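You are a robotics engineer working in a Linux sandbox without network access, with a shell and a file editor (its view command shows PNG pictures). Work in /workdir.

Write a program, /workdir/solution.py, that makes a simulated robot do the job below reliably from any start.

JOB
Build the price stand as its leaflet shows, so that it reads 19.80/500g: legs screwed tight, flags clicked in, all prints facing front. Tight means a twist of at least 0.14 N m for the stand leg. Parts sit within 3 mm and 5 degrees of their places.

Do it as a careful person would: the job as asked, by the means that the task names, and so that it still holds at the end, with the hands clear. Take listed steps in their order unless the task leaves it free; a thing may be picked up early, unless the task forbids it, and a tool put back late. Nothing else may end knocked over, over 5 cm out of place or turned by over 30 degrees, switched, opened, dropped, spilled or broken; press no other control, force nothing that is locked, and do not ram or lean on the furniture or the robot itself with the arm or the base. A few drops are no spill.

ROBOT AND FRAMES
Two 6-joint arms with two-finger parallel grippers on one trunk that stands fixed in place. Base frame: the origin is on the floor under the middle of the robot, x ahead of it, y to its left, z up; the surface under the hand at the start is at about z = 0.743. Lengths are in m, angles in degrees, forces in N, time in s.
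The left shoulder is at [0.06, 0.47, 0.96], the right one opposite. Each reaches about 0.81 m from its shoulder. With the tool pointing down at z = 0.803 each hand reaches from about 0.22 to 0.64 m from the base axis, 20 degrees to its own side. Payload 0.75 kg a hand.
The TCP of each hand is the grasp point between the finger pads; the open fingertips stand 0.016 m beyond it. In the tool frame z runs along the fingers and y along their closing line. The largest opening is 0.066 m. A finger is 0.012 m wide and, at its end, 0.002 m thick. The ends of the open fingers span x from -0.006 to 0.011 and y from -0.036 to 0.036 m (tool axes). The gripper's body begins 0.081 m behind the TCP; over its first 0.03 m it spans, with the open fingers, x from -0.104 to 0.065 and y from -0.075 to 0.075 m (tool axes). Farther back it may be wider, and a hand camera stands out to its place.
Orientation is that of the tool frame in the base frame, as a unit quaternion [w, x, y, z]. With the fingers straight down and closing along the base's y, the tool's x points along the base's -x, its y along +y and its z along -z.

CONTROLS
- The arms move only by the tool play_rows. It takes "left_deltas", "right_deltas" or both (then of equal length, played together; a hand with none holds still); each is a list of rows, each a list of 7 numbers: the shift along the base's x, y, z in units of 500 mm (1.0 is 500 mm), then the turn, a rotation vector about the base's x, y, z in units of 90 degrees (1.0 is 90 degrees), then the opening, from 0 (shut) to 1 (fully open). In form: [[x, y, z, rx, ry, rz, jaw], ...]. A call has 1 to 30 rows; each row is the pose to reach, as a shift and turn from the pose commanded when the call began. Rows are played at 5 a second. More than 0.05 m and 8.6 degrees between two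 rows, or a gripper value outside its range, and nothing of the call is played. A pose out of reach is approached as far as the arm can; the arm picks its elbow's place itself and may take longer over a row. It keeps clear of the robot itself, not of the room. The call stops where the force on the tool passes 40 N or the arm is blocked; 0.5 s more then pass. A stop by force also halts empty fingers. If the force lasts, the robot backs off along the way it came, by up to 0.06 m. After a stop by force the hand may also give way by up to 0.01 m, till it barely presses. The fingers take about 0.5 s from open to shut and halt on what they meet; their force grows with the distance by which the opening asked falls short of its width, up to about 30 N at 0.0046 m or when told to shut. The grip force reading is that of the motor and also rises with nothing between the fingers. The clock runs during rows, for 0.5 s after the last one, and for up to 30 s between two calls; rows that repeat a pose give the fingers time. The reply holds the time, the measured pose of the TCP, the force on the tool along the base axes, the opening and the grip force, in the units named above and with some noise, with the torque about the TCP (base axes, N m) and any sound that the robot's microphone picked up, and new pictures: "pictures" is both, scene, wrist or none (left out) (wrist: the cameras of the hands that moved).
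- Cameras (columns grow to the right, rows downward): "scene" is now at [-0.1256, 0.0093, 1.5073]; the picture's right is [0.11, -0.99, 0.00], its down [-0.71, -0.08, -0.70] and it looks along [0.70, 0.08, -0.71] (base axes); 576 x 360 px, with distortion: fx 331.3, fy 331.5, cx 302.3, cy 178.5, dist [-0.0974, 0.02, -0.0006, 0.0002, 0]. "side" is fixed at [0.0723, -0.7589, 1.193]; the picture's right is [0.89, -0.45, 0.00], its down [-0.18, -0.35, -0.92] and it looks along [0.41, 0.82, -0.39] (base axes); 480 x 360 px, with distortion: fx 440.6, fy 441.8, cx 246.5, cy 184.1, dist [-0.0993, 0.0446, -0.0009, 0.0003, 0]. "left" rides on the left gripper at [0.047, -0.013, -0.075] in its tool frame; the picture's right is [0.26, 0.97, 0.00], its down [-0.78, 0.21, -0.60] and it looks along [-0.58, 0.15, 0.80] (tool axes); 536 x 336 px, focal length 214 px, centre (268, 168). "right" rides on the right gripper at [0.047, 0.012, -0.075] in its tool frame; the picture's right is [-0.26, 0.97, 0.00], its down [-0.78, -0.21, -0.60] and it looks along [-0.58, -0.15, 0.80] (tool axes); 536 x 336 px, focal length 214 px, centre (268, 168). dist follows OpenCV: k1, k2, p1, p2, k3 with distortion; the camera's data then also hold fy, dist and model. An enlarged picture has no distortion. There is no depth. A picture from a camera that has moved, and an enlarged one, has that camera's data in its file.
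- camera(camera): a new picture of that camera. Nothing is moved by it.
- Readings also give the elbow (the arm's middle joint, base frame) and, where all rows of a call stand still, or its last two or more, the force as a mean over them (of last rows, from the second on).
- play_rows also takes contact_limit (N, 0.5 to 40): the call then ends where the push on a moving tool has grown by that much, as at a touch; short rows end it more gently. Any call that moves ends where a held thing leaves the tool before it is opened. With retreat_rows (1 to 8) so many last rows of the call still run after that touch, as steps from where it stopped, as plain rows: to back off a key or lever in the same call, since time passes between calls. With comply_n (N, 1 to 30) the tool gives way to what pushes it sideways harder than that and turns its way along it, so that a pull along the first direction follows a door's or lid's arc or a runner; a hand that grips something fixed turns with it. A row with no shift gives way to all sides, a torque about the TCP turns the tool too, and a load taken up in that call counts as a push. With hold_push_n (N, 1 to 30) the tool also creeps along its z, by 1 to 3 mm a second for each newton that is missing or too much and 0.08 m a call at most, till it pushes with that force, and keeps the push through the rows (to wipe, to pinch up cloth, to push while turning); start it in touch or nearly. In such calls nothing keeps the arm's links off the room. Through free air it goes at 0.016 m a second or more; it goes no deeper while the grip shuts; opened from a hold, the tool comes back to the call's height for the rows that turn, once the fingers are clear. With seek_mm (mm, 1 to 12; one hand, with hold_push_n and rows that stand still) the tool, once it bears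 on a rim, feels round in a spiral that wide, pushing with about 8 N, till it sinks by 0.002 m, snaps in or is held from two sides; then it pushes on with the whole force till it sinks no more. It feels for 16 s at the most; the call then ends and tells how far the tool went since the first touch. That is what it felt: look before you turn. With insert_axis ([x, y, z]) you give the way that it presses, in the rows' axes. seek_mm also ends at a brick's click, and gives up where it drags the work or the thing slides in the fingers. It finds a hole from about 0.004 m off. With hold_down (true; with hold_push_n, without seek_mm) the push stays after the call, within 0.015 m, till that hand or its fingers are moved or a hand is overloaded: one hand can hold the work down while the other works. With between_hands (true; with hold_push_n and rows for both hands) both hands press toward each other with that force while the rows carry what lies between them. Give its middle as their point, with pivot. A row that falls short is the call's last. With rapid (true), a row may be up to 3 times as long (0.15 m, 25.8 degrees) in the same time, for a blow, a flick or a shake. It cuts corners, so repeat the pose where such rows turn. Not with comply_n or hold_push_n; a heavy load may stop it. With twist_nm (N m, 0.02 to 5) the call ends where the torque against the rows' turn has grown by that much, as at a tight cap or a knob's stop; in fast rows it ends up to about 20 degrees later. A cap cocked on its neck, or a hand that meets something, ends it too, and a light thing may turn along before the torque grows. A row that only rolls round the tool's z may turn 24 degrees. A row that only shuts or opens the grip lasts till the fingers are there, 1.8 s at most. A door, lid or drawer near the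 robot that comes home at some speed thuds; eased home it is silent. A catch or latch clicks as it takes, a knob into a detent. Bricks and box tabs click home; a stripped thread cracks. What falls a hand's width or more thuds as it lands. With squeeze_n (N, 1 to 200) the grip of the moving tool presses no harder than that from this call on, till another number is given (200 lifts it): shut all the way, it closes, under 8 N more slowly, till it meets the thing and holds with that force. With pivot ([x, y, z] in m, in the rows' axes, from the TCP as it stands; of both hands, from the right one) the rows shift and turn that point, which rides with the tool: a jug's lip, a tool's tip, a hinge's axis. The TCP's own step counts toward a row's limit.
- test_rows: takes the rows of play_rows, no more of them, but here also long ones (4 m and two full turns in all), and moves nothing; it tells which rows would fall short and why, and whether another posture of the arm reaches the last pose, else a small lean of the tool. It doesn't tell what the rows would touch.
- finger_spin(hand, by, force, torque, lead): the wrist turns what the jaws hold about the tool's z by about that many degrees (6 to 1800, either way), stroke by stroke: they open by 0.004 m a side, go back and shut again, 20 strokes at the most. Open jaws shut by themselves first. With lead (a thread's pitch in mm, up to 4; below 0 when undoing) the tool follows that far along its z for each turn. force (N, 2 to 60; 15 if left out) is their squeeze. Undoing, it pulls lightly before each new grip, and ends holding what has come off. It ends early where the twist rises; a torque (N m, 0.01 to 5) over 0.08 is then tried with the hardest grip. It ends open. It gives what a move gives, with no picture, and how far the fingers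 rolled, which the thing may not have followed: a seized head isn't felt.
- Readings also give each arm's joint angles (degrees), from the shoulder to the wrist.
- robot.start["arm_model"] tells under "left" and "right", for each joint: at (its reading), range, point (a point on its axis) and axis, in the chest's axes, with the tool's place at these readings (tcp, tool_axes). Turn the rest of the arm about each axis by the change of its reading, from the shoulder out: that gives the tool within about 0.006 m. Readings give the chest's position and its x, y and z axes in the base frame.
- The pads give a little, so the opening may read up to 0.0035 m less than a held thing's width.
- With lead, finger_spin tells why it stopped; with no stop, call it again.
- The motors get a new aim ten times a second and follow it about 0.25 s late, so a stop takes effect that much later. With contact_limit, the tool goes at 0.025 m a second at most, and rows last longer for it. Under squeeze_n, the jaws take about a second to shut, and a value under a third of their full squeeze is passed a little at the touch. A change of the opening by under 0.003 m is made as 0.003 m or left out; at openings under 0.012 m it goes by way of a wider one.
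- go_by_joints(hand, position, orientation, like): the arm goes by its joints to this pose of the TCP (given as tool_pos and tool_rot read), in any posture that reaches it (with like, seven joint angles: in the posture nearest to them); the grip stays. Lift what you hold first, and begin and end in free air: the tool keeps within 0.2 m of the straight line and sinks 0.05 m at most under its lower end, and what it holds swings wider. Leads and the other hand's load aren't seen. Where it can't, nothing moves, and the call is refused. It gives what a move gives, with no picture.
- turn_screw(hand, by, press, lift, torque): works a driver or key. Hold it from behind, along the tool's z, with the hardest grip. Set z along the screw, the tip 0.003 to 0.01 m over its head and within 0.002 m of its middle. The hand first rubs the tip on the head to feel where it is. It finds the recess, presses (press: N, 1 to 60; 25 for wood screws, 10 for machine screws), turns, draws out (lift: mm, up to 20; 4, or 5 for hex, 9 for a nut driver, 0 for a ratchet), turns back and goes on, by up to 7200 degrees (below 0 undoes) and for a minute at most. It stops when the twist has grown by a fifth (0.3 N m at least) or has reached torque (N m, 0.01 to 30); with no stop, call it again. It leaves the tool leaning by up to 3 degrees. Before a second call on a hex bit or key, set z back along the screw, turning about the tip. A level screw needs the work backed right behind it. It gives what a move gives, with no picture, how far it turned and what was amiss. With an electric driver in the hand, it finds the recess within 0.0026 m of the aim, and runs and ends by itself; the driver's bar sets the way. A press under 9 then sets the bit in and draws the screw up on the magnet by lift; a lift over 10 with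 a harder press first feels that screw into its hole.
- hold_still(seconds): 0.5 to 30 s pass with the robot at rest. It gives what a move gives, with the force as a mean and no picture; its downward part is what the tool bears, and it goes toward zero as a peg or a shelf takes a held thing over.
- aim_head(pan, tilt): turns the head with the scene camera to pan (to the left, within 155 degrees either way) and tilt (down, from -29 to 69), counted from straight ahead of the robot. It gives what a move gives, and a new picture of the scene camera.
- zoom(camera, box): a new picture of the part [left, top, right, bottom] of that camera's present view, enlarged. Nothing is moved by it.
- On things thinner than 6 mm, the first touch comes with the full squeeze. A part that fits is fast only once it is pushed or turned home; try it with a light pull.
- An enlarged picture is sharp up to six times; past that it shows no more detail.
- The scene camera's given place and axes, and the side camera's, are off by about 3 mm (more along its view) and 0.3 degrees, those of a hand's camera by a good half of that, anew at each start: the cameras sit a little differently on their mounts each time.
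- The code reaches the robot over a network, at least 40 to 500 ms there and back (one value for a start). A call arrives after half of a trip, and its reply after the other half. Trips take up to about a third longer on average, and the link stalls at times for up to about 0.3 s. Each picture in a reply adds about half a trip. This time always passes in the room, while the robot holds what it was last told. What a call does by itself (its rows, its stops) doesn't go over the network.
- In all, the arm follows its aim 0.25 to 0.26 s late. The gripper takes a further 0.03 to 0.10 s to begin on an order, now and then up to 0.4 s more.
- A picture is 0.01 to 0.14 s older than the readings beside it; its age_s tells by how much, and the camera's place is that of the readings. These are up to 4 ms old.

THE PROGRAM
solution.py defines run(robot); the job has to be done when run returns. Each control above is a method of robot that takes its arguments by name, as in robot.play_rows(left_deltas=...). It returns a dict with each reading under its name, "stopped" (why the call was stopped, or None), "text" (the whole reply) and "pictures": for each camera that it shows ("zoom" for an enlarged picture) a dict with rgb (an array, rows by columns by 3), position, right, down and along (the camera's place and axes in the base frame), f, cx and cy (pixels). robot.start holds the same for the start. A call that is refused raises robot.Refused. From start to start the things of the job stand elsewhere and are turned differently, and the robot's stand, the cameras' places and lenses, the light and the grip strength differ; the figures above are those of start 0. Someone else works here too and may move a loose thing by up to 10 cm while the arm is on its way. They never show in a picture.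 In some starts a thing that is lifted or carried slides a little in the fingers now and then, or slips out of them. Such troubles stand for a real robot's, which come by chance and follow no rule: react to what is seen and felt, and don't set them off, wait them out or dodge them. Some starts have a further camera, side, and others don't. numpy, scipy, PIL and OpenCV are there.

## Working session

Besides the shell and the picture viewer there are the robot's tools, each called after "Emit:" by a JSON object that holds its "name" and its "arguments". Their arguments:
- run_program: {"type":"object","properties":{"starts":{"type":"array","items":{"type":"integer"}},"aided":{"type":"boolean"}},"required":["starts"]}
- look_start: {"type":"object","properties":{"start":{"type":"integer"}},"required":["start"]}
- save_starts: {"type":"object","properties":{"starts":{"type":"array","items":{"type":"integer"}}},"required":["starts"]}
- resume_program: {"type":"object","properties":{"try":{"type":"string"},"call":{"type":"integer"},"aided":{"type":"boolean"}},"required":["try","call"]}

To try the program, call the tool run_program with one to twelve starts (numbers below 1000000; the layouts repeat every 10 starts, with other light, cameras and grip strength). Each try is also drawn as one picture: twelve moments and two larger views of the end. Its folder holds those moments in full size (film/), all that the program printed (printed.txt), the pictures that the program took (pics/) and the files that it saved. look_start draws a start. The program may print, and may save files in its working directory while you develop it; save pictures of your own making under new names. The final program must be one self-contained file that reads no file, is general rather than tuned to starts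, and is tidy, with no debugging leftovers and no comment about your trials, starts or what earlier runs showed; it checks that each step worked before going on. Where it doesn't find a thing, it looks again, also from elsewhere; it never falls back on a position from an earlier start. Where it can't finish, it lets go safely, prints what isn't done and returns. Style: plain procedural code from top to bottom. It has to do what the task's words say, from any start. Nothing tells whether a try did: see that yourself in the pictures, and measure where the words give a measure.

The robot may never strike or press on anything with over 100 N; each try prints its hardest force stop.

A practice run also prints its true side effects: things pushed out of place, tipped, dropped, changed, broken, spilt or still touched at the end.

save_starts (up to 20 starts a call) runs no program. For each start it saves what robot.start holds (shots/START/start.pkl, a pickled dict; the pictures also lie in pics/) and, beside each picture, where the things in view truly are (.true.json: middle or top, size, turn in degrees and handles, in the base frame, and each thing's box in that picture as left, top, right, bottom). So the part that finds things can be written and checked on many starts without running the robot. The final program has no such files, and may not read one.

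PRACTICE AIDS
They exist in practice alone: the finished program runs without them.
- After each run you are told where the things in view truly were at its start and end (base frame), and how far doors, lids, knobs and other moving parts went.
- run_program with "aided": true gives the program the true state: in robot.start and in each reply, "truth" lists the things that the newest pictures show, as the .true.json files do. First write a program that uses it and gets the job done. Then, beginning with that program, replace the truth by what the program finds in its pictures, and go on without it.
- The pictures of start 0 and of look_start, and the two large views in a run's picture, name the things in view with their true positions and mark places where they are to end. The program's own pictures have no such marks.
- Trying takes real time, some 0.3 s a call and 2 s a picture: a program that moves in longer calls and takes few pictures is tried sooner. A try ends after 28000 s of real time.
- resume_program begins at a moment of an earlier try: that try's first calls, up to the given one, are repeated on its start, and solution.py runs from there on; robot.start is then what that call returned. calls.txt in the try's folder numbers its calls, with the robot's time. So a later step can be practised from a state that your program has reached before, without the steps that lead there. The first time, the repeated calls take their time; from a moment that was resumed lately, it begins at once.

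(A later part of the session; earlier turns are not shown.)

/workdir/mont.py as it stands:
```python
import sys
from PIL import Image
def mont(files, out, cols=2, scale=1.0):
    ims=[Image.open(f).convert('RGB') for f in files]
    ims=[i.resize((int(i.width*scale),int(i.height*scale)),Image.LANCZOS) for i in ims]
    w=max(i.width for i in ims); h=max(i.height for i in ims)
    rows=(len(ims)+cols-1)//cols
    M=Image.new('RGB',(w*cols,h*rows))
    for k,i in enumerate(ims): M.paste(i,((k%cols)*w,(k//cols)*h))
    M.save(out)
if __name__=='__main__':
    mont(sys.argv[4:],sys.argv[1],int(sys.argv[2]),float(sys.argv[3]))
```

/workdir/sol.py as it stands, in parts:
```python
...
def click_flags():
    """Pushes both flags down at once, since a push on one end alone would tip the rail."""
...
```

```bash
cd /workdir && cat src/p5.py
```

```text
# ---------------------------------------------------------------------------- finding things

COUNTS = {"card": 1, "star": 1, "round": 1, "rail": 1, "foot": 1,
          "tile44": 1, "tile30": 8, "tile16": 1, "leg": 2}
BONUS = {"lying": 0.0, "leaning": -0.1}
WORK_AREA = np.array([(x, y, 0.0) for x in (-235, 270) for y in (-370, 370)])


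def outline_of(shape):
    """Some of the edge samples of a shape, with its turned parts taken as prisms."""
    edges = [shape["edges"]]
    for x, y, profile in shape["lathes"]:
        for (r0, z0), (r1, z1) in zip(profile, profile[1:]):
            for a in np.arange(12 if z1 - z0 > 3 else 0) * 30:
                out, n1, n2 = rot(np.outer((a + np.array([0, -15, 15])) * DEG, EZ)) @ EX
                edges.append(line((x, y, z0) + r0 * out, (x, y, z1) + r1 * out, n1, n2))
    edges = np.vstack(edges)
    edges = edges[(edges[:, 6:9] * edges[:, 9:]).sum(1) < 0.99]
    return edges[::len(edges) // (280 if shape["lathes"] else 80)]


OUTLINES = {kind: outline_of(shape) for kind, shape in SHAPES.items()}


def tint(view, colour):
    """How far each pixel has a colour, from 0 to 1."""
    r, g, b = np.moveaxis(view["tones"] ** 2, 2, 0)
    most = np.maximum(r, g)
    u, v = (g - b) / most, (r - g) / most
    tests = {"yellow": (u - 0.8 * v - 0.25, v + 0.14, 0.33 - v),
             "orange": (u - 0.18, v - 0.33, 0.75 - v), "red": (v - 0.65, 0.18 - u),
             "green": (u - 0.3, -v - 0.48), "steel": (0 * u - 0.02, 0.1 - np.hypot(u, v) / 2),
             "dark": (0.62 - most / np.median(most), 0.25 - np.abs(u), 0.25 - np.abs(v))}
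    return np.clip(0.5 + np.min(tests[colour], 0) / 0.1, 0, 1)


def open_pixels(view, names):
    """The pixels that show neither the robot nor the named parts."""
    mask = np.ones(view["rgb"].shape[:2], np.float32)
    for name in names:
        for box in shape_of(name)["boxes"] + np.tile([-1, 1], 3):
            points = [(x, y, z) for x in box[:2] for y in box[2:4] for z in box[4:]]
            pixels, depth = project(view, apply(where(name), points))
            if depth.min() > 10:
                cv2.fillConvexPoly(mask, cv2.convexHull(np.int32(pixels.round())), 0)
    middles, radii = view["balls"]
    for pixel, depth, radius in zip(*project(view, middles), radii):
        if depth > radius + 15:
            cv2.circle(mask, np.int32(pixel).tolist(), int(view["f"] * 1.2 * radius / depth), 0, -1)
    return mask


def outline_scores(view, kind, T, layers, blur):
    """How well the outlines of a part at these poses lie on edges and enclose its colour."""
    edges, scores = OUTLINES[kind], []
    points, n1, n2 = edges[:, :3], edges[:, 6:9], edges[:, 9:]
    sharp = (n1 * n2).sum(1) < 0.8
    for T in np.array_split(T, len(T) // 2000 + 1):
        eye = apply(inv(T), view["T"][:3, 3])
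        one, two = (eye @ n.T > (points * n).sum(1) for n in (n1, n2))
        i, j = np.nonzero((one != two) | (one & sharp))
        on, along, inside = (project(view, apply(T, points + d)[i, j])[0]
                             for d in (0, edges[:, 3:6], -2 * (n1 + n2)))
        within, beyond = (sample(layers, p, cv2.BORDER_CONSTANT) for p in (inside, 2 * on - inside))
        value = edge_agreement(view, on, unit(along - on), blur) + within[:, 0]
        value -= 0.5 * beyond[:, 0] * (one != two)[i, j]
        scores.append(np.bincount(i, within[:, 1] * value, len(T))
                      / np.bincount(i, 0.75 * within[:, 1] + 0.25, len(T)))
    return np.concatenate(scores)


def terrain(points, names):
    """The height of the table, or of the named parts, under each point."""
    heights = np.full(len(points), TABLE_TOP)
    for T, half in (box for name in names for box in placed_boxes(where(name), shape_of(name)["boxes"])):
        over = (np.abs(apply(T, points)[:, :2]) < half[:2]).all(1)
        heights[over] = np.maximum(heights[over], inv(T)[2, 3] + half[2])
    return heights


def lying_poses(kind):
    """The ways a loose part can rest over the origin, and whether each is a leaning one."""
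    tilts = {"leg": (0, 96.6), "foot": (0,), "rail": (0, 90), "card": (90, 70, 45),
             "star": (92,), "round": (92,)}.get(kind, (0, 90, 25, 45, 65))
    ways = [(turn(EY, tilt * DEG), "leaning" if 0 < tilt < 90 else "lying",
             360 if tilt % 90 else 180) for tilt in tilts]
    ways += [(turn(EX, 90 * DEG), "lying", 180)] * kind.startswith("tile")
    shape, poses = SHAPES[kind], []
    for T, rest, span in ways:
        T = T @ pose(-shape["centre"])
        T = up(-apply(T, shape["edges"][:, :3])[:, 2].min()) @ T
        step = 15 if shape["radius"] < 60 else 6
        poses += [(turn(EZ, a * DEG) @ T, rest) for a in range(0, span, step)]
    return poses


def seats(kind):
    """The holders that a kind of part can sit in, as the parts they belong to and poses there."""
    if kind.startswith("tile"):
        places = [("board", (x, y, 29)) for x, y in RACK_SLOTS]
        places += [("rail", (POCKET_X, y, RAIL_TOP - POCKET_DEPTH + 28))
                   for y, width in POCKETS.values() if width >= int(kind[4:])]
    elif kind in ("star", "round"):
        places = [(parent, (x, s * y, z)) for s in (-1, 1)
                  for parent, x, y, z in (("board", -125, 60, 16), ("rail", 0, HOLE_Y, RAIL_TOP + 1))]
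    else:
        places = {"card": [("board", (140, 0, 1)), ("rail", (SLOT_X, 0, RAIL_TOP - SLOT_DEPTH))],
                  "leg": [("foot", (0, y, FOOT_TOP + 4)) for y in (-STUD_Y, STUD_Y)],
                  "rail": [("foot", (0, 0, FOOT_TOP + LEG_SHOULDER))], "foot": []}[kind]
    yaws = np.arange(0, 180, 12) if kind in ("star", "round") else (0,)
    return [(parent, pose(p) @ turn(EZ, a * DEG)) for parent, p in places for a in yaws
            if known(parent) and (parent != "rail" or parts["rail"]["seated"])]


def heart_of(kind):
    """The point in the midst of a part's colour."""
    return np.array((0, 0, 112.0)) if kind in ("star", "round") else SHAPES[kind]["centre"]


def candidates(view, kind, aim, reach):
    """The best different poses for a part that shows within a reach of a point in the view."""
    shape, layers, scale = SHAPES[kind], layers_for(view, kind), pixels_per_mm(view, aim)
    step = max(3, shape["radius"] / 12)
    grid = np.meshgrid(*(np.arange(a, b, step) for a, b in WORK_AREA[::3, :2].T), 0)
    grid = np.reshape(grid, (3, -1)).T
    grid[:, 2] = terrain(grid, ["board"] + ["foot"] * known("foot"))
    raised = np.c_[grid[:, :2], terrain(grid, ["rail"] * known("rail"))]
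    grid = np.vstack([grid, raised[raised[:, 2] > grid[:, 2]]])
    ray = unit(aim - view["T"][:3, 3])
    grid = grid[np.linalg.norm(np.cross(grid - aim, ray), axis=1) < reach + shape["radius"]]
    busy = 5 * scale * np.linalg.norm(edge_field(view, 0), axis=2) * layers[..., 1]
    seeds = cv2.GaussianBlur(busy if kind == "leg" else layers[..., 0], (0, 0), 3 * scale)
    poses = [where(parent) @ T for parent, T in seats(kind)]
    rests = [parent for parent, _ in seats(kind)]
    for T, rest in lying_poses(kind):
        shows = sample(seeds, project(view, grid + apply(T, heart_of(kind)))[0], cv2.BORDER_CONSTANT) > 0.4
        poses += list(pose(grid[shows]) @ T)
        rests += [rest] * shows.sum()
    poses, rests = np.reshape(poses, (-1, 4, 4)), np.array(rests)
    near = np.linalg.norm(np.cross(apply(poses, heart_of(kind)) - aim, ray), axis=1) < reach
    if not near.any():
        return []
    poses, rests = poses[near], rests[near]
    scores = outline_scores(view, kind, poses, layers, round(max(1, step * scale / 2.5), 1))
    scores += np.array([BONUS.get(rest, 0.25) for rest in rests]) * (0.3 if kind == "leg" else 1)
    scores += 0.012 * np.minimum(terrain(apply(poses, shape["centre"]), ["board"]), 0)
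    order, best = np.argsort(-scores)[:8000], []
    poses, rests, scores = poses[order], rests[order], scores[order]
    hearts, axes = apply(poses, heart_of(kind)), np.abs(poses[:, :3, :3])
    left = np.ones(len(order), bool)
    while left.any() and len(best) < 80:
        k = left.argmax()
        best.append(dict(kind=kind, T=poses[k], score=scores[k], rest=str(rests[k]), heart=hearts[k]))
        left &= ((np.linalg.norm(hearts - hearts[k], axis=1) > 4 * step) | (rests != rests[k])
                 | ((np.abs(axes - axes[k]).max((1, 2)) > 0.4) & (reach < 200)))
    return best


def plainly_seated(guess):
    return guess["rest"] not in BONUS and guess["score"] > 1.25


def layers_for(view, kind):
    """For each pixel, whether it has a kind's colour and whether it is still to be explained."""
    grounds = [name for name in ("board", "rail", "foot") if known(name)]
    covers = [name for name in parts if known(name) and name not in grounds]
    free = open_pixels(view, covers + ["rail"] * (kind == "foot" and known("rail")))
    if kind == "leg":
        for name in grounds:
            edges = seen_edges(view, shape_of(name), where(name), [], 3000, False)
            for pixel in project(view, edges[:, :3])[0]:
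                cv2.circle(free, np.int32(pixel.round()).tolist(), 2, 0, -1)
    return np.dstack([tint(view, SHAPES[kind]["colour"]) * free, free]).astype(np.float32)


def settle(view, guess):
    """Refines a candidate in a close view. Returns it with its fit and a mark of its worth."""
    kind, T, shape = guess["kind"], guess["T"], SHAPES[guess["kind"]]
    centre, layers, boxes = apply(T, shape["centre"]), layers_for(view, kind), screens()
    size, loose = max(3, shape["radius"] / 15), guess["rest"] in BONUS
    spread = LOOSE * ((size, size, 0.6, 0.8, 0.8, 8 if size < 4 else 3) if guess["rest"] == "lying"
                      else (4, 4, 2, 10, 10, 10))
    prior = doubt("board" if loose else guess["rest"], view["camera"], centre)
    prior += np.diag(spread ** 2) if loose else spread_at(centre, 1.5 * PLAY[kind], heel(kind, T))

    def score(d, cov):
        blur = power_of_two(pixels_per_mm(view, centre) * np.sqrt(cov[0, 0]) / 3)
        return (outline_scores(view, kind, twist(d, centre) @ T, layers, blur)
                - 0.004 * (d @ np.linalg.inv(prior) * d).sum(1))

    if loose:
        d = search(score, np.zeros(6), prior, 4, 150)
        T, centre = twist(d, centre) @ T, centre + d[:3]
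        prior = np.diag(np.minimum(spread, LOOSE * (1, 1, 1, 3, 3, 2)) ** 2)
    fit = fit_edges([view], shape, T, centre, prior, boxes)
    if fit is None or (loose and overlap(kind, fit["T"], boxes) > 4):
        return None
    outline = outline_scores(view, kind, fit["T"][None], layers, 1.0)[0]
    hull = cv2.convexHull(np.float32(project(view, apply(fit["T"], shape["corners"]))[0]))
    mark = fit["support"] + outline / (1.2 if kind == "leg" else 2) + BONUS.get(guess["rest"], 0.2)
    return dict(guess, fit=fit, spread=spread, outline=outline, area=cv2.contourArea(hull), mark=mark)


def overlap(kind, T, boxes):
    """How deep a part at pose T would reach into the boxes."""
    points = apply(T, OUTLINES[kind][:, :3])
    return max((half - np.abs(apply(B, points))).min(1).max() for B, half in boxes)


def missing(kind):
    return COUNTS[kind] - sum(part["kind"] == kind and not part["lost"] for part in parts.values())


def find_in(view, kinds, aim):
    """Looks for the missing parts of these kinds in a view, and at each likely spot closely."""
    def best_first(view, aim, reach):
        guesses = [g for kind in kinds if missing(kind) for g in candidates(view, kind, aim, reach)]
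        return sorted(guesses, key=lambda g: -g["score"] - plainly_seated(g))

    camera, tried, failures = view["camera"], [], 0
    for spot in best_first(view, aim, 1000):
        kind, shape = spot["kind"], SHAPES[spot["kind"]]
        pixel = project(view, spot["heart"][None])[0]
        reach = 0.6 * shape["radius"]
        if any(np.linalg.norm(pixel - old) < reach * pixels_per_mm(view, spot["heart"]) for old in tried):
            continue
        if failures > 7 or spot["score"] < (0.25 if kind == "leg" else 0.5) or not any(map(missing, kinds)):
            break
        if tried and sample(layers_for(view, kind), pixel)[0, 1] < 0.5 and kind != "leg":
            continue
        tried.append(pixel)
        close = snap(camera, box_round(camera, round_about(apply(spot["T"], shape["centre"]), shape["radius"] + 15)))
        rivals = best_first(close, spot["heart"], reach)
        rivals = [g for k, g in enumerate(rivals) if k < 3 or (g["score"] > rivals[0]["score"] - 0.35 and (
            g["kind"], g["rest"]) not in [(r["kind"], r["rest"]) for r in rivals[:k]])]
        rivals += [dict(g, T=twist(np.r_[0, 0, 0, np.pi * EZ], g["heart"]) @ g["T"])
                   for g in rivals if g["kind"] == "rail"]
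        rivals = [r for r in (settle(close, g) for g in rivals) if r]
        best = max(rivals, key=lambda r: r["mark"] + 0.3 * (np.log(r["area"]) + plainly_seated(r)),
                   default=None)
        if best and best["fit"]["support"] > 0.65 and best["mark"] > 1.25 and (
                best["outline"] > 0.85 or not best["kind"].startswith("tile")):
            adopt(close, best)
        else:
            failures += 1


def adopt(view, find):
    """Enters a find among the parts, under the first name of its kind that is free."""
    kind, fit, rest = find["kind"], find["fit"], find["rest"]
    names = [kind] if COUNTS[kind] == 1 else [f"{kind} {k}" for k in range(COUNTS[kind])]
    name = next(name for name in names if name not in parts or parts[name]["lost"])
    ways = [np.eye(4), turn(EZ, np.pi)] if kind in ("foot", "card", "star", "round") else []
    about = max(ways, key=lambda way: front_mark(view, name, fit["T"] @ way), default=np.eye(4))
    T = fit["T"] @ about
    if kind == "foot":
        put_part(name, kind, pose(T[:3, 3] * (1, 1, 0)) @ turn(EZ, np.arctan2(T[1, 0], T[0, 0])), 5 * SLIDING)
    else:
        put_part(name, kind, T, find["spread"])
    if rest not in BONUS:
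        pin_down(name, rest, inv(where(rest)) @ find["T"] @ about, True)
    parts[name].update({"prints": np.zeros((len(TILES), 4)), "failed grasps": [], "failed places": []})
    absorb(name, view["camera"], middle(name), inv(view["T"]) @ T, fit["info"], fit["pull"])
    read_tile(view, name, T)


def front_mark(view, name, T):
    """How well a view bears out that a part's front is where pose T has it."""
    if name == "foot":
        return T[:3, 0] @ (where(name)[:3, 0] if name in parts else EX)
    facing = -np.sign(apply(inv(T), view["T"][:3, 3])[0])
    if name == "card":
        return facing
    points = [(-2.5 * facing, y, z) for y in range(-12, 13) for z in range(104, 121)]
    colours = sample(view["rgb"], project(view, apply(T, points))[0])
    return facing * ((colours.min(1) > 0.7 * colours.max(1)).mean() - 0.08)


# ---------------------------------------------------------------------------- reading the tiles
# Each tile gathers evidence for every print and for each of the four ways round that it can be.

TILES = {"yuan": "Y", "one": "1", "nine": "9", "point": ".", "eight": "8", "zero": "0",
         "weight": "/500g", "three": "3", "five": "5", "seven": "7"}
FLIPS = [np.eye(4)] + [turn(axis, np.pi) for axis in (EX, EY, EZ)]
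FACES = ((pose((-5, 0, 0), np.c_[-EY, EZ, -EX]), 56), (pose((0, 0, 28), np.c_[-EY, EX, EZ]), 10))
YUAN = np.array([[(-9, 21), (0, 7.5)], [(9, 21), (0, 7.5)], [(0, 7.5), (0, -10)],
                 [(-6.5, 5), (6.5, 5)], [(-6.5, -2.3), (6.5, -2.3)]])
DIGITS = {"1": "gh", "9": "dcabfe", "8": "abfeacd", "0": "abfea", "3": "abdcdfe", "5": "bacdfe", "7": "abf"}
NODES = dict(zip("abcdefgh", [(u, v) for v in (23.5, 7.1, -9.3) for u in (-9.2, 9.2)] + [(0, 23.5), (0, -9.3)]))


def tile_kind(tile):
    return f"tile{POCKETS.get(tile, (0, 30))[1]}"


ROWS = {kind: [k for k, tile in enumerate(TILES) if tile_kind(tile) == kind] for kind in map(tile_kind, TILES)}


def draw_print(tile, height):
    """The ink on a tile's front or on its top end, at two cells a mm."""
    text, front = TILES[tile], height > 10
    ink = np.zeros((10 * height, 10 * int(tile_kind(tile)[4:])), np.uint8)

    def draw(strokes, width):
        pixels = np.array(strokes) * (10, -10) + np.array(ink.shape[::-1]) / 2
        cv2.polylines(ink, np.int32(pixels), False, 255, int(10 * width))

    if text == "Y":
        draw(YUAN if front else 0.21 * (YUAN - (0, 5.5)), 3.2 if front else 1.0)
    elif text == ".":
        draw([[(0, -5 * front)] * 2], 8.5 if front else 3.8)
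    elif front and text in DIGITS:
        draw([[NODES[node] for node in DIGITS[text]]], 4.7)
    elif text == "1":
        draw([[(-1.6, 2), (0.2, 3.1), (0.2, -3.1), (-1.8, -3.1), (2, -3.1)]], 1.2)
    else:
        page = cv2.putText(np.zeros((200, 600), np.uint8), text if front else text.strip("/"),
                           (20, 120), cv2.FONT_HERSHEY_SIMPLEX, 3, 255, 13)
        x, y, w, h = cv2.boundingRect(page)
        size = (310, 110) if front else (200, 70) if len(text) > 1 else (49, 74)
        top, left = (ink.shape[0] - size[1]) // 2, (ink.shape[1] - size[0]) // 2
        ink[top:top + size[1], left:left + size[0]] = cv2.resize(page[y:y + h, x:x + w], size)
    return cv2.resize(ink.astype(np.float32) / 255, None, fx=0.2, fy=0.2, interpolation=cv2.INTER_AREA)


PRINTS = {(tile, height): draw_print(tile, height) for tile in TILES for _, height in FACES}


def ink_edges(tile):
    """The outlines of the strokes on a tile's front; small lettering is left out."""
    ink, face = np.uint8(cv2.resize(PRINTS[tile, 56], None, fx=5, fy=5) > 0.5), FACES[0][0]
    edges = [np.zeros((0, 12))]
    for contour in cv2.findContours(ink, cv2.RETR_LIST, cv2.CHAIN_APPROX_NONE)[0] * (tile != "weight"):
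        places = (contour[::10, 0] + 0.5 - np.array(ink.shape[::-1]) / 2) / (10, -10)
        points = apply(face, np.c_[places, np.zeros(len(places))])
        along = unit(np.roll(points, 1, 0) - np.roll(points, -1, 0))
        edges.append(np.c_[points, along, np.tile(face[:3, 2], (len(points), 2))])
    return np.vstack(edges)


INK = {tile: ink_edges(tile) for tile in TILES}


def best_reading(name):
    """The likeliest print of a tile and way round, and by how much it leads the next best."""
    rows = ROWS[parts[name]["kind"]]
    evidence = parts[name]["prints"][rows]
    row, flip = np.unravel_index(evidence.argmax(), evidence.shape)
    return list(TILES)[rows[row]], FLIPS[flip], np.diff(np.sort(evidence, None))[-1]


def printed_shape(name):
    """The shape of a part; that of a tile that has been read takes in the edges of its print."""
    shape = shape_of(name)
    if name.startswith("tile"):
        tile, flip, lead = best_reading(name)
        if lead > 4:
            ink = (INK[tile].reshape(-1, 3) @ flip[:3, :3]).reshape(-1, 12)
            shape = dict(shape, edges=np.vstack([shape["edges"], ink]))
    return shape


def face_costs(view, name, face, height):
    """How badly a face that the view shows fits a blank and each print; None if it does not show."""
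    kind, eye = parts[name]["kind"], view["T"][:3, 3]
    width, facing = int(kind[4:]), unit(apply(inv(face), eye))[2]
    if facing < 0.2:
        return None
    v, u = np.mgrid[height / 2 - 0.25:-height / 2:-0.5, 0.25 - width / 2:width / 2:0.5]
    points = apply(face, np.c_[u.ravel(), v.ravel(), 0 * u.ravel()])
    pixels = project(view, points)[0].reshape(u.shape + (2,))
    shows = ~hidden(points, eye, screens(name), view["balls"], 1).reshape(u.shape) & in_frame(view, pixels)
    shows = np.float32(shows & (np.abs(u) < width / 2 - 1) & (np.abs(v) < height / 2 - 0.7))
    green = sample(view["tones"], pixels)[..., 1] ** 2
    kernel = np.ones((1, 17) if height == 10 else (17, 17), np.uint8)
    ink = shows * (1 - green / cv2.morphologyEx(green, cv2.MORPH_CLOSE, kernel))
    blur = [np.hypot(0.5, 1.2 / np.linalg.norm(step - pixels[0, 0])) for step in (pixels[0, 1], pixels[1, 0])]
    blank = (ink ** 2).sum() + 0.06 ** 2 * ink.size
    costs = np.full(len(TILES), blank)
    for k, tile in enumerate(TILES):
        if tile_kind(tile) == kind:
            glyph = cv2.GaussianBlur(PRINTS[tile, height], (0, 0), blur[0], sigmaY=blur[1])
            cross, energy = (cv2.matchTemplate(np.pad(a, 3), b, cv2.TM_CCORR)
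                             for a, b in ((ink, glyph), (shows, glyph ** 2)))
            gain = np.clip(cross / (energy + 1e-6), min(facing, 0.45), 0.9)
            costs[k] += (gain ** 2 * energy - 2 * gain * cross).min()
    return blank, costs


def read_tile(view, name, T):
    """Adds what a view shows of a tile's faces to its evidence."""
    if not name.startswith("tile") or best_reading(name)[2] > 40:
        return
    for face, height in FACES:
        seen = [face_costs(view, name, T @ flip @ face, height) for flip in FLIPS]
        if any(seen):
            blank = next(blank for blank, _ in filter(None, seen))
            costs = np.transpose([own[1] if own else np.full(len(TILES), blank) for own in seen])
            parts[name]["prints"] -= np.minimum(8 * (costs / costs.min() - 1), 10)


def tile_named(tile):
    """The part that is likeliest to be a tile, turned the way round that its prints show."""
    names = [name for name in parts if parts[name]["kind"] == tile_kind(tile) and known(name)]
    rows = ROWS[tile_kind(tile)]
    table = np.reshape([parts[name]["prints"][rows].max(1) for name in names], (-1, len(rows)))
    for i, j in zip(*linear_sum_assignment(table, maximize=True)):
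        if list(TILES)[rows[j]] == tile:
            part, at, cov = parts[names[i]], nodes[names[i]]["at"], state["cov"]
            flip = (part["prints"][rows[j]] + (0.5, 0, 0, 0)).argmax()
            part["prints"] = part["prints"][:, np.arange(4) ^ flip]
            nodes[names[i]]["T"] = nodes[names[i]]["T"] @ FLIPS[flip]
            cov[at] = adjoint(FLIPS[flip]) @ cov[at]
            cov[:, at] = cov[:, at] @ adjoint(FLIPS[flip]).T
            return names[i]
    return None
```

```bash
cd /workdir
grep -n "click_flags" runs/025_start128/log.txt | head; awk '/click_flags/{f=1} f' runs/025_start128/log.txt | cut -c1-260 | head -110
```

```text
1411:# 1095 t=1598 click_flags
1478:# 1150 click_flags -> False cpu 5
# 1095 t=1598 click_flags
## 1095 t=1598 grip star {hand=left tool=[-23.5 134.2 225.8 128.4 126.    0.4] width=5.00}
  move 1096 right 14 miss [-0.8 -0.8 -0.7] open 13.8  trim [0. 0. 0.] 
  move 1097 left 14 miss [0. 1. 2.] open 13.8  trim [0. 0. 0.] 
  look 1099 scene board 0.94 rail 0.80 foot 0.96 card 0.84 leg_0 0.96 tile30_0 0.92 tile30_1 1.00 tile30_3 0.91 tile30_4 0.85 tile30_5 0.93 tile30_6 0.91 tile30_7 0.92 tile16 0.84 *star 0.82
  look 1100 left board 0.94 rail 0.91 foot 0.96 card 1.00 tile30_0 1.00 tile30_6 1.00 *star 0.64
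  move 1101 left 6 miss [0.2 0.6 1.4] open 13.8  trim [-0.3 -0.7 -1.1] 
  look 1102 scene board 0.95 rail 0.80 foot 0.96 card 0.87 leg_0 0.96 tile30_0 0.92 tile30_1 1.00 tile30_3 0.90 tile30_4 0.85 tile30_5 0.93 tile30_6 0.91 tile30_7 0.92 tile16 0.84 *star 0.83
  look 1103 left board 0.98 rail 0.97 foot 0.98 card 1.00 tile30_0 0.85 tile30_6 1.00 *star 0.52
  move 1104 left 3 miss [ 0.3  0.  -0.4] open 13.8  trim [-0.3 -0.6 -1.3] 
  look 1105 scene board 0.94 rail 0.80 foot 0.96 card 0.85 leg_0 0.97 tile30_0 0.96 tile30_1 1.00 tile30_3 0.91 tile30_4 0.85 tile30_5 0.93 tile30_6 0.91 tile30_7 0.92 tile16 0.84 *star 0.81
  look 1106 left board 0.97 rail 0.99 foot 0.98 card 1.00 tile30_0 0.85 tile30_6 1.00 *star 0.54
  move 1107 left 1 miss [-0.1 -0.3 -0.2] open 13.8  trim [-0.6 -0.3 -0.3] 
  look 1108 scene board 0.94 rail 0.80 foot 0.96 card 0.84 leg_0 0.94 tile30_0 0.93 tile30_1 1.00 tile30_3 0.90 tile30_4 0.85 tile30_5 0.93 tile30_6 0.91 tile30_7 0.92 tile16 0.83 *star 0.78
  look 1109 left board 0.99 rail 1.00 foot 0.98 card 1.00 tile30_0 0.96 tile30_6 1.00 *star 0.48
## 1110 grip -> True cpu 2
  move 1111 left 1 miss [0.7 0.3 0.4] open 2.8 [-22.6 136.6  96.9   0.   -0.5  -1. ] inhand [   2.7    0.   128.3 -127.3 -127.3    0. ] trim [-0.6 -0.3 -0.3] 
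## 1111 t=1620 grip round {hand=right tool=[ -28.5 -142.   225.7 -116.9 -115.8  -21. ] width=5.00}
  move 1112 right 14 miss [-0.  -0.2 -1.4] open 13.8  trim [0. 0. 0.] 
  look 1114 scene board 0.89 rail 0.88 foot 0.96 card 0.89 leg_0 0.98 leg_1 0.99 tile44 0.92 tile30_3 0.93 tile30_4 0.82 tile30_5 0.91 tile30_7 0.91 tile16 0.80 *round 0.77
  look 1115 right board 0.89 rail 0.97 foot 1.00 card 1.00 tile44 1.00 tile30_7 1.00 *round 0.94
  move 1116 right 7 miss [-0.6  0.7  0.7] open 13.8  trim [-0.4  0.1  1.1] 
  look 1117 scene board 0.89 rail 0.87 foot 0.98 card 0.84 leg_0 0.98 leg_1 0.99 tile44 0.94 tile30_3 0.93 tile30_4 0.83 tile30_5 0.91 tile30_7 0.89 tile16 0.81 *round 0.88
  look 1118 right board 0.90 rail 0.94 foot 0.88 card 0.98 tile44 0.94 tile30_7 1.00 *round 0.76
  move 1119 right 2 miss [0.7 1.  2.4] open 13.8  trim [-0.2 -0.5 -0.1] 
  look 1120 scene board 0.91 rail 0.92 foot 0.98 card 0.84 leg_0 0.98 leg_1 0.94 tile44 0.91 tile30_3 0.92 tile30_4 0.80 tile30_5 0.90 tile30_7 0.89 tile16 0.80 *round 0.89
  look 1121 right board 0.86 rail 0.86 foot 0.98 card 0.98 tile44 1.00 tile30_7 1.00 *round 0.76
  move 1122 right 2 miss [ 0.2  0.  -0.2] open 13.8  trim [-0.9 -0.8 -1.6] 
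  look 1123 scene board 0.90 rail 0.89 foot 0.88 card 0.82 leg_0 0.98 leg_1 0.97 tile44 0.92 tile30_3 0.90 tile30_4 0.80 tile30_5 0.90 tile30_7 0.89 tile16 0.80 *round 0.83
  look 1124 right board 0.87 rail 0.93 foot 0.99 card 1.00 tile44 0.95 tile30_7 1.00 *round 0.88
## 1125 grip -> True cpu 2
  move 1126 right 5 miss [0.4 0.6 2.4] open 2.8 [ -28.5 -135.2   99.1    0.2   -0.6   -1.3] inhand [-37.8   0.  131.  116.4 116.4  20.5] trim [-0.9 -0.8 -1.6] 
>> 1127 push 6 1 [34.97 33.70]
>> 1128 push 10 1 [34.88 31.80]
>> 1129 push 14 1 [34.98 31.73]
>> 1130 push 18 1 [34.92 31.49]
>> 1131 push 22 1 [34.82 31.48]
>> 1132 push 26 1 [34.69 31.20]
>> 1133 push 30 1 [34.58 31.01]
   TEXT 1134 stops so far: 1, the hardest at 40 N
   TEXT 1134 stopped in row 2 (right hand): the force on the tool passed its limit at 40 N (the readings are from after the stop); the commanded pose is now the measured one
>> 1134 push 34 1 [34.64 30.82]
   TEXT 1135 stops so far: 1, the hardest at 40 N
   TEXT 1136 stops so far: 1, the hardest at 40 N
   TEXT 1137 stops so far: 2, the hardest at 40 N
   TEXT 1137 stopped in row 3 (right hand): the force on the tool passed its limit at 40 N (the readings are from after the stop); the commanded pose is now the measured one
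>> 1137 push 38 1 [34.81 30.39]
   TEXT 1138 stops so far: 2, the hardest at 40 N
   TEXT 1139 stops so far: 2, the hardest at 40 N
   TEXT 1140 stops so far: 2, the hardest at 40 N
## 1140 t=1651 let_go star rail [  0. 136.  35.   0.   0.   0.] True
   TEXT 1141 stops so far: 2, the hardest at 40 N
   TEXT 1142 stops so far: 2, the hardest at 40 N
   TEXT 1143 stops so far: 2, the hardest at 40 N
  move 1143 left 6 miss [-1.   0.7  0.3] open 13.8  trim [-0.6 -0.3 -0.3] 
  look 1144 scene board 0.86 rail 0.84 foot 0.96 card 0.85 leg_0 0.96 tile30_0 0.93 tile30_1 1.00 tile30_3 0.91 tile30_4 0.85 tile30_5 0.93 tile30_6 0.91 tile30_7 0.92 tile16 0.84 *star 0.81
  look 1145 left board 0.91 rail 0.81 foot 0.95 card 1.00 tile30_0 0.95 tile30_6 1.00 *star 0.64
## 1145 let_go -> None cpu 1
## 1145 t=1656 let_go round rail [   0. -136.   35.    0.    0.    0.] True
   TEXT 1146 stops so far: 2, the hardest at 40 N
   TEXT 1147 stops so far: 2, the hardest at 40 N
   TEXT 1148 stops so far: 2, the hardest at 40 N
  move 1148 right 6 miss [-0.1 -1.  -0.7] open 13.8  trim [-0.9 -0.8 -1.6] 
  look 1149 scene board 0.87 rail 0.91 foot 0.99 card 0.97 leg_0 0.98 leg_1 1.00 tile44 0.99 tile30_3 0.91 tile30_4 0.81 tile30_5 0.92 tile30_7 0.92 tile16 0.85 *round 0.35
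  look 1150 right board 0.85 rail 0.81 foot 0.91 tile44 1.00 tile30_2 0.97 *round 0.49
### 1150 t=1662 lose round
## 1150 let_go -> None cpu 0
# 1150 click_flags -> False cpu 5
PROGRESS click False 1661.5
   part card rail [13.6  0.1 18.9  0.1 -0.8  0.1]  
   part star rail [  0.1 136.1  34.6  -0.    0.6  -0. ]  
   part round rail [  -0. -136.   35.    0.    0.    0.] LOST 
   part rail foot [-0.   0.1 62.   0.  -0.4 -0.1]  
   part foot board [-25.1   0.4   0.    0.    0.   -1.2]  
   part tile16 rail [-10.4   6.6  48.1  -0.1   2.8   1.7]  point
   part tile30 0 board [116.6 225.6  28.7   0.1  -0.8   0.1]  seven
   part tile44 rail [ -8.7 -95.3  48.4  -0.    0.2  -0. ]  weight
   part tile30 1 board [-57.7 225.5  29.    0.2  -0.8  -0.4]  three
   part tile30 2 board [-115.1 -225.4   29.1   -0.2   -0.5   -0.5]  five
   part tile30 3 rail [-8.6 33.8 48.4  0.2 -0.5  0.2]  nine
   part tile30 4 rail [-8.7 67.7 48.4  0.1 -0.2  0.1]  one
   part tile30 5 rail [ -8.4 -20.   48.4   0.2  -0.3   0.1]  eight
   part tile30 6 rail [ -8.9 102.5  48.3   0.2  -0.2   0.1]  yuan
   part tile30 7 rail [ -9.2 -54.2  48.5   0.1  -0.4   0.1]  zero
   part leg 0 foot [ -0.3  80.1  12.3  -0.4   0.4 -60. ]  
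   part leg 1 foot [  0.  -80.1  12.   -0.1  -0.1  90.1]  
CHECKPOINT click 1150
   TEXT 1151 stops so far: 2, the hardest at 40 N
  move 1151 left 14 miss [ 0.3 -1.   0.9] open 13.8  trim [0. 0. 0.] 
   TEXT 1152 stops so far: 2, the hardest at 40 N
  move 1152 right 14 miss [ 0.9 -0.9  0.3] open 13.8  trim [0. 0. 0.] 
  look 1154 scene board 0.83 rail 0.92 foot 0.86 star 0.86 leg_0 0.94 leg_1 0.97 tile44 1.00 tile30_0 0.85 tile30_3 0.93 tile30_4 0.88 tile30_5 0.92 tile30_6 0.98 tile30_7 0.92 tile16 0.84 *card 0.99
  look 1155 scene board 0.95 rail 0.92 card 1.00 leg_0 0.95 tile30_0 0.86 tile30_1 0.96 tile30_3 0.93 tile30_4 0.90 tile30_5 0.91 tile30_6 0.98 tile16 0.91 *star 0.87
  look 1156 scene board 0.91 rail 0.85 card 1.00 leg_1 0.96 tile44 0.99 tile30_3 0.96 tile30_5 0.92 tile30_7 0.94 tile16 0.91
  look 1157 scene board 0.98 rail 0.83 foot 0.99 card 1.00 star 0.82 leg_0 0.97 leg_1 0.99 tile44 0.99 tile30_0 0.86 tile30_3 0.95 tile30_4 0.90 tile30_5 0.92 tile30_6 0.98 tile30_7 0.93 *tile16 0.90
  look 1158 scene board 0.87 rail 0.90 foot 0.92 card 1.00 leg_0 0.94 leg_1 0.98 tile30_2 0.86 tile30_3 0.95 tile30_4 0.88 tile30_5 0.92 tile30_7 0.93 tile16 0.90 *tile44 0.98
  look 1159 scene board 0.99 rail 0.77 foot 0.98 card 1.00 star 0.83 leg_0 0.94 leg_1 0.98 tile44 0.98 tile30_0 0.89 tile30_1 0.95 tile30_4 0.93 tile30_5 0.91 tile30_6 0.98 tile30_7 0.96 tile16 0.89 *tile30_3 0.94
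  look 1160 scene board 0.99 rail 0.75 foot 0.99 card 1.00 star 0.86 leg_0 0.93 leg_1 0.98 tile44 0.97 tile30_0 0.87 tile30_1 0.93 tile30_3 0.94 tile30_5 0.93 tile30_6 0.98 tile30_7 0.94 tile16 0.87 *tile30_4 0.93
  look 1161 scene board 0.76 rail 0.88 foot 0.93 card 1.00 star 0.79 leg_0 0.94 leg_1 0.98 tile44 0.99 tile30_3 0.94 tile30_4 0.90 tile30_6 0.98 tile30_7 0.93 tile16 0.88 *tile30_5 0.92
  look 1162 scene board 0.96 rail 0.82 foot 1.00 card 1.00 star 0.85 leg_0 0.94 tile30_0 0.88 tile30_1 0.91 tile30_3 0.95 tile30_4 0.91 tile30_5 0.92 tile30_7 0.93 tile16 0.88 *tile30_6 0.98
  look 1163 scene board 0.80 rail 0.88 foot 0.97 card 1.00 leg_0 0.93 leg_1 0.98 tile44 0.98 tile30_2 0.85 tile30_3 0.95 tile30_4 0.91 tile30_5 0.94 tile30_6 0.97 tile16 0.90 *tile30_7 0.93
# 1163 t=1671 straighten_card
   TEXT 1164 stops so far: 2, the hardest at 40 N
  move 1164 left 14 miss [-0.7  0.3  1.5] open 31.8  trim [0. 0. 0.] 
  look 1165 scene board 0.87 rail 0.87 foot 0.99 star 0.83 leg_0 0.91 leg_1 0.97 tile44 0.99 tile30_0 0.88 tile30_1 0.99 tile30_3 0.91 tile30_4 0.84 tile30_5 0.92 tile30_6 0.92 tile30_7 0.92 tile16 0.85 *card 0.97
  look 1166 left board 1.00 rail 0.88 foot 1.00 tile44 1.00 tile30_3 1.00 tile30_5 0.94 tile30_7 1.00 tile16 0.96 *card 1.00
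   TEXT 1167 stops so far: 2, the hardest at 40 N
  move 1167 left 5 miss [0.2 1.2 0. ] open 31.8  trim [ 0.3 -0.3 -0.9] 
  look 1168 scene board 0.90 rail 0.86 foot 0.99 star 0.83 leg_0 0.93 leg_1 0.99 tile44 0.99 tile30_0 0.90 tile30_1 0.99 tile30_3 0.90 tile30_4 0.84 tile30_5 0.92 tile30_6 0.92 tile30_7 0.92 tile16 0.83 *card 0.97
  look 1169 left board 1.00 rail 0.84 foot 1.00 tile44 1.00 tile30_3 1.00 tile30_5 0.97 tile30_7 1.00 tile16 0.95 *card 1.00
```

```bash
cd /workdir && python3 mont.py tmp/a.png 2 0.9 runs/025_start128/ov/1123_scene.jpg runs/025_start128/ov/1144_scene.jpg runs/025_start128/ov/1149_scene.jpg runs/025_start128/ov/1150_right.jpg; for r in runs/025_start12{0,1,3,4,7,9}; do echo $r; grep -E "push|grip (star|round).*tool" $r/log.txt | cut -c1-140 | tail -12; done
```

```text
runs/025_start120
## 843 t=1151 grip star {hand=left tool=[-124.7   57.9  145.4 -127.3 -127.2   -0. ] width=5 cost=0.00 target=[-23.5 135.6  98.   -0.   -0.4 
## 883 t=1197 grip round {hand=right tool=[-123.8  -62.3  143.8 -126.6 -127.4    0.5] width=5 cost=0.00 target=[ -24.1 -136.4   97.9   -0.  
## 920 t=1239 grip star {hand=left tool=[-23.8 133.5 226.7 127.2 127.2   0.1] width=5.00}
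## 933 t=1257 grip round {hand=right tool=[ -24.  -138.9  226.4 -128.7 -125.6    0.2] width=5.00}
>> 949 push 6 0 [34.82 35.63]
>> 950 push 10 0 [34.73 35.37]
>> 951 push 14 0 [34.57 35.36]
>> 952 push 18 1 [33.66 35.14]
>> 953 push 22 1 [33.61 34.92]
>> 954 push 26 2 [33.54 33.94]
runs/025_start121
## 797 t=1372 grip star {hand=left tool=[-124.7   57.9  145.6  127.3  127.2    0.1] width=5 cost=0.00 target=[-23.7 135.5  97.8  -0.   -0.3 
## 837 t=1431 grip round {hand=right tool=[-124.4  -62.1  145.  -127.1 -127.5    0.1] width=5 cost=0.00 target=[ -25.8 -136.7   97.9   -0.  
## 874 t=1486 grip star {hand=left tool=[ -21.8  133.6  226.7 -127.9 -126.6    0.4] width=5.00}
## 887 t=1509 grip round {hand=right tool=[ -24.5 -138.9  226.8 -127.8 -126.5    0.1] width=5.00}
>> 903 push 6 0 [35.75 34.40]
>> 904 push 10 0 [35.70 30.02]
>> 905 push 14 0 [35.46 29.52]
>> 906 push 18 1 [34.16 29.03]
>> 907 push 22 2 [34.08 27.92]
runs/025_start123
## 918 t=1379 grip star {hand=left tool=[-124.6   57.7  145.5 -127.  -127.5   -0.3] width=5 cost=0.00 target=[-23.  136.1  98.2   0.   -0.5 
## 958 t=1429 grip round {hand=right tool=[-123.9  -62.4  144.4 -126.7 -127.5    0.4] width=5 cost=0.00 target=[ -27.3 -136.    98.    -0.  
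## 998 t=1478 grip star {hand=left tool=[ -22.2  134.1  226.8 -128.3 -126.2    0.3] width=5.00}
## 1014 t=1500 grip round {hand=right tool=[ -27.  -138.8  226.7 -128.  -126.2    0. ] width=5.00}
>> 1030 push 6 0 [35.66 36.06]
>> 1031 push 10 0 [35.64 35.40]
>> 1032 push 14 0 [35.29 35.17]
>> 1033 push 18 1 [34.40 34.89]
>> 1034 push 22 2 [34.31 33.90]
runs/025_start124
## 777 t=1152 grip star {hand=left tool=[-124.9   58.   145.8  127.4  127.     0. ] width=5 cost=0.00 target=[-23.2 137.8  98.1   0.   -0.2 
## 814 t=1196 grip round {hand=right tool=[-122.6  -63.8  142.4 -122.  -121.2   -9.4] width=5 cost=0.06 target=[ -31.8 -134.1   97.6    0.1 
## 845 t=1234 grip star {hand=left tool=[ -22.4  135.2  226.8 -127.6 -126.3   -0.1] width=5.00}
## 858 t=1254 grip round {hand=right tool=[ -32.3 -138.4  226.9 -123.7 -120.7  -11.1] width=5.00}
>> 871 push 6 0 [36.74 35.80]
>> 872 push 10 0 [35.82 35.70]
>> 873 push 14 0 [35.66 35.56]
>> 874 push 18 2 [34.63 34.43]
runs/025_start127
## 848 t=1472 grip star {hand=left tool=[-125.1   59.8  145.5  122.   122.   -10.8] width=5 cost=0.06 target=[-29.3 137.3  98.2   0.1  -0.3 
## 888 t=1535 grip round {hand=right tool=[-125.2  -62.3  146.1 -127.3 -127.2   -0. ] width=5 cost=0.00 target=[ -26.9 -134.6   97.9    0.1 
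## 922 t=1590 grip star {hand=left tool=[-37.  135.5 227.4 118.9 123.   -6.6] width=5.00}
## 938 t=1619 grip round {hand=right tool=[ -25.8 -137.   226.7 -126.5 -127.9    0. ] width=5.00}
>> 951 push 6 0 [34.83 35.69]
>> 952 push 10 0 [34.73 35.87]
>> 953 push 14 0 [34.52 35.81]
>> 954 push 18 0 [34.22 35.20]
>> 955 push 22 1 [33.57 34.48]
>> 956 push 26 2 [33.03 34.33]
runs/025_start129
## 679 t=963 grip star {hand=left tool=[-123.7   58.5  144.  -127.4 -126.9    0.5] width=5 cost=0.00 target=[-24.8 137.4  97.9   0.1  -0.2  
## 716 t=1004 grip round {hand=right tool=[-123.3  -63.7  142.7 -121.6 -121.9   -9.7] width=5 cost=0.06 target=[ -30.8 -134.5   97.6    0.1 
## 750 t=1042 grip round {hand=right tool=[ -31.2 -140.4  218.2 -123.9 -119.9  -12.1] width=5 cost=0.06 target=[ -30.3 -134.4   97.6    0.  
## 780 t=1069 grip star {hand=left tool=[ -24.4  135.1  227.  -126.5 -127.7    0. ] width=5.00}
## 793 t=1088 grip round {hand=right tool=[ -29.9 -138.6  225.8 -122.8 -121.   -10.6] width=5.00}
>> 809 push 6 0 [36.43 35.84]
>> 810 push 10 0 [36.02 35.51]
>> 811 push 14 0 [35.84 35.30]
>> 812 push 18 1 [35.32 35.02]
>> 813 push 22 1 [34.78 34.63]
>> 814 push 26 2 [34.70 33.80]
```

View /workdir/tmp/a.png

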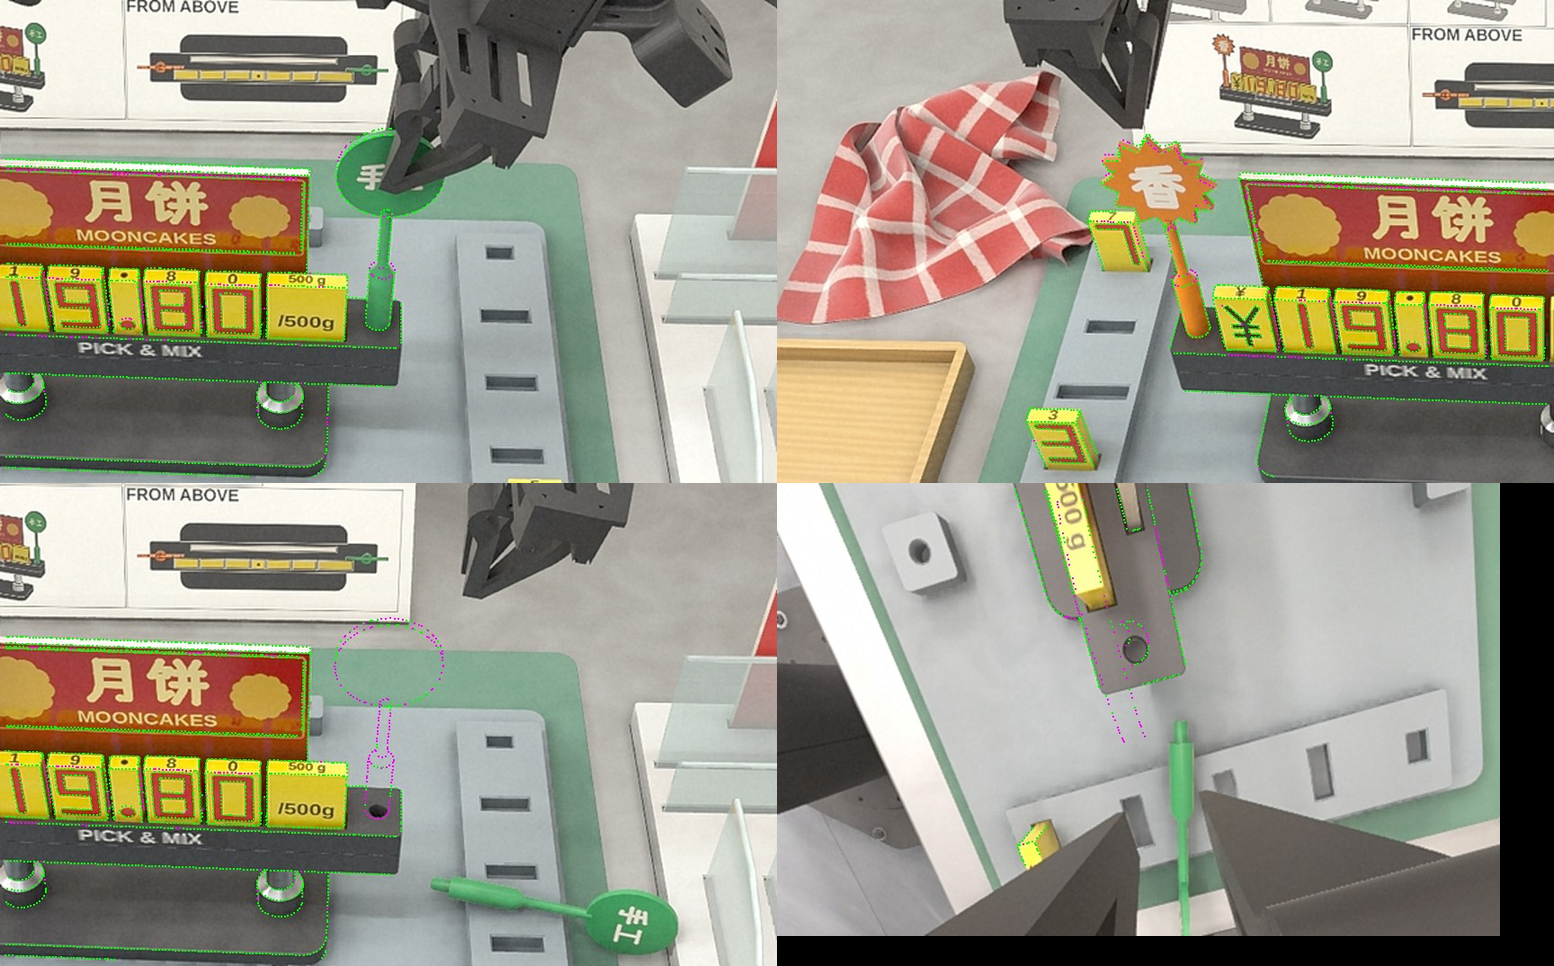

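```bash
cd /workdir && ls runs/025_start128 | head -30; sed -n 1120,1152p runs/025_start128/calls.txt | cut -c1-220; grep -n "snap\|heard" runs/025_start128/log.txt | head; ls runs/025_start128/film
```

```text
calls.txt
ck_card.pkl
ck_click.pkl
ck_eight.pkl
ck_leftleg.pkl
ck_nine.pkl
ck_one.pkl
ck_point.pkl
ck_rail.pkl
ck_ready.pkl
ck_rightleg.pkl
ck_round.pkl
ck_star.pkl
ck_straight.pkl
ck_weight.pkl
ck_yuan.pkl
ck_zero.pkl
film
film.png
log.txt
ov
pics
printed.txt
solution.py
1120 1630.2 s zoom
1121 1630.5 s zoom
1122 1632.6 s play_rows
1123 1632.7 s zoom
1124 1633.0 s zoom
1125 1634.8 s play_rows
1126 1637.2 s play_rows
1127 1638.2 s play_rows
1128 1639.1 s play_rows
1129 1640.2 s play_rows
1130 1641.2 s play_rows
1131 1642.2 s play_rows
1132 1643.2 s play_rows
1133 1644.2 s play_rows
1134 1645.6 s play_rows
1135 1646.4 s go_by_joints
1136 1647.2 s go_by_joints
1137 1648.5 s play_rows
1138 1649.3 s go_by_joints
1139 1650.1 s go_by_joints
1140 1651.1 s play_rows
1141 1651.9 s play_rows
1142 1653.3 s play_rows
1143 1656.1 s play_rows
1144 1656.2 s zoom
1145 1656.6 s zoom
1146 1657.7 s play_rows
1147 1658.9 s play_rows
1148 1661.5 s play_rows
1149 1661.6 s zoom
1150 1662.0 s zoom
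1151 1666.4 s play_rows
1152 1670.7 s play_rows
1316:   TEXT 1051 heard: snap
00_0s.png
01_63s.png
02_106s.png
03_174s.png
04_282s.png
05_393s.png
06_609s.png
07_800s.png
08_986s.png
09_1218s.png
10_1423s.png
11_1703s.png
```

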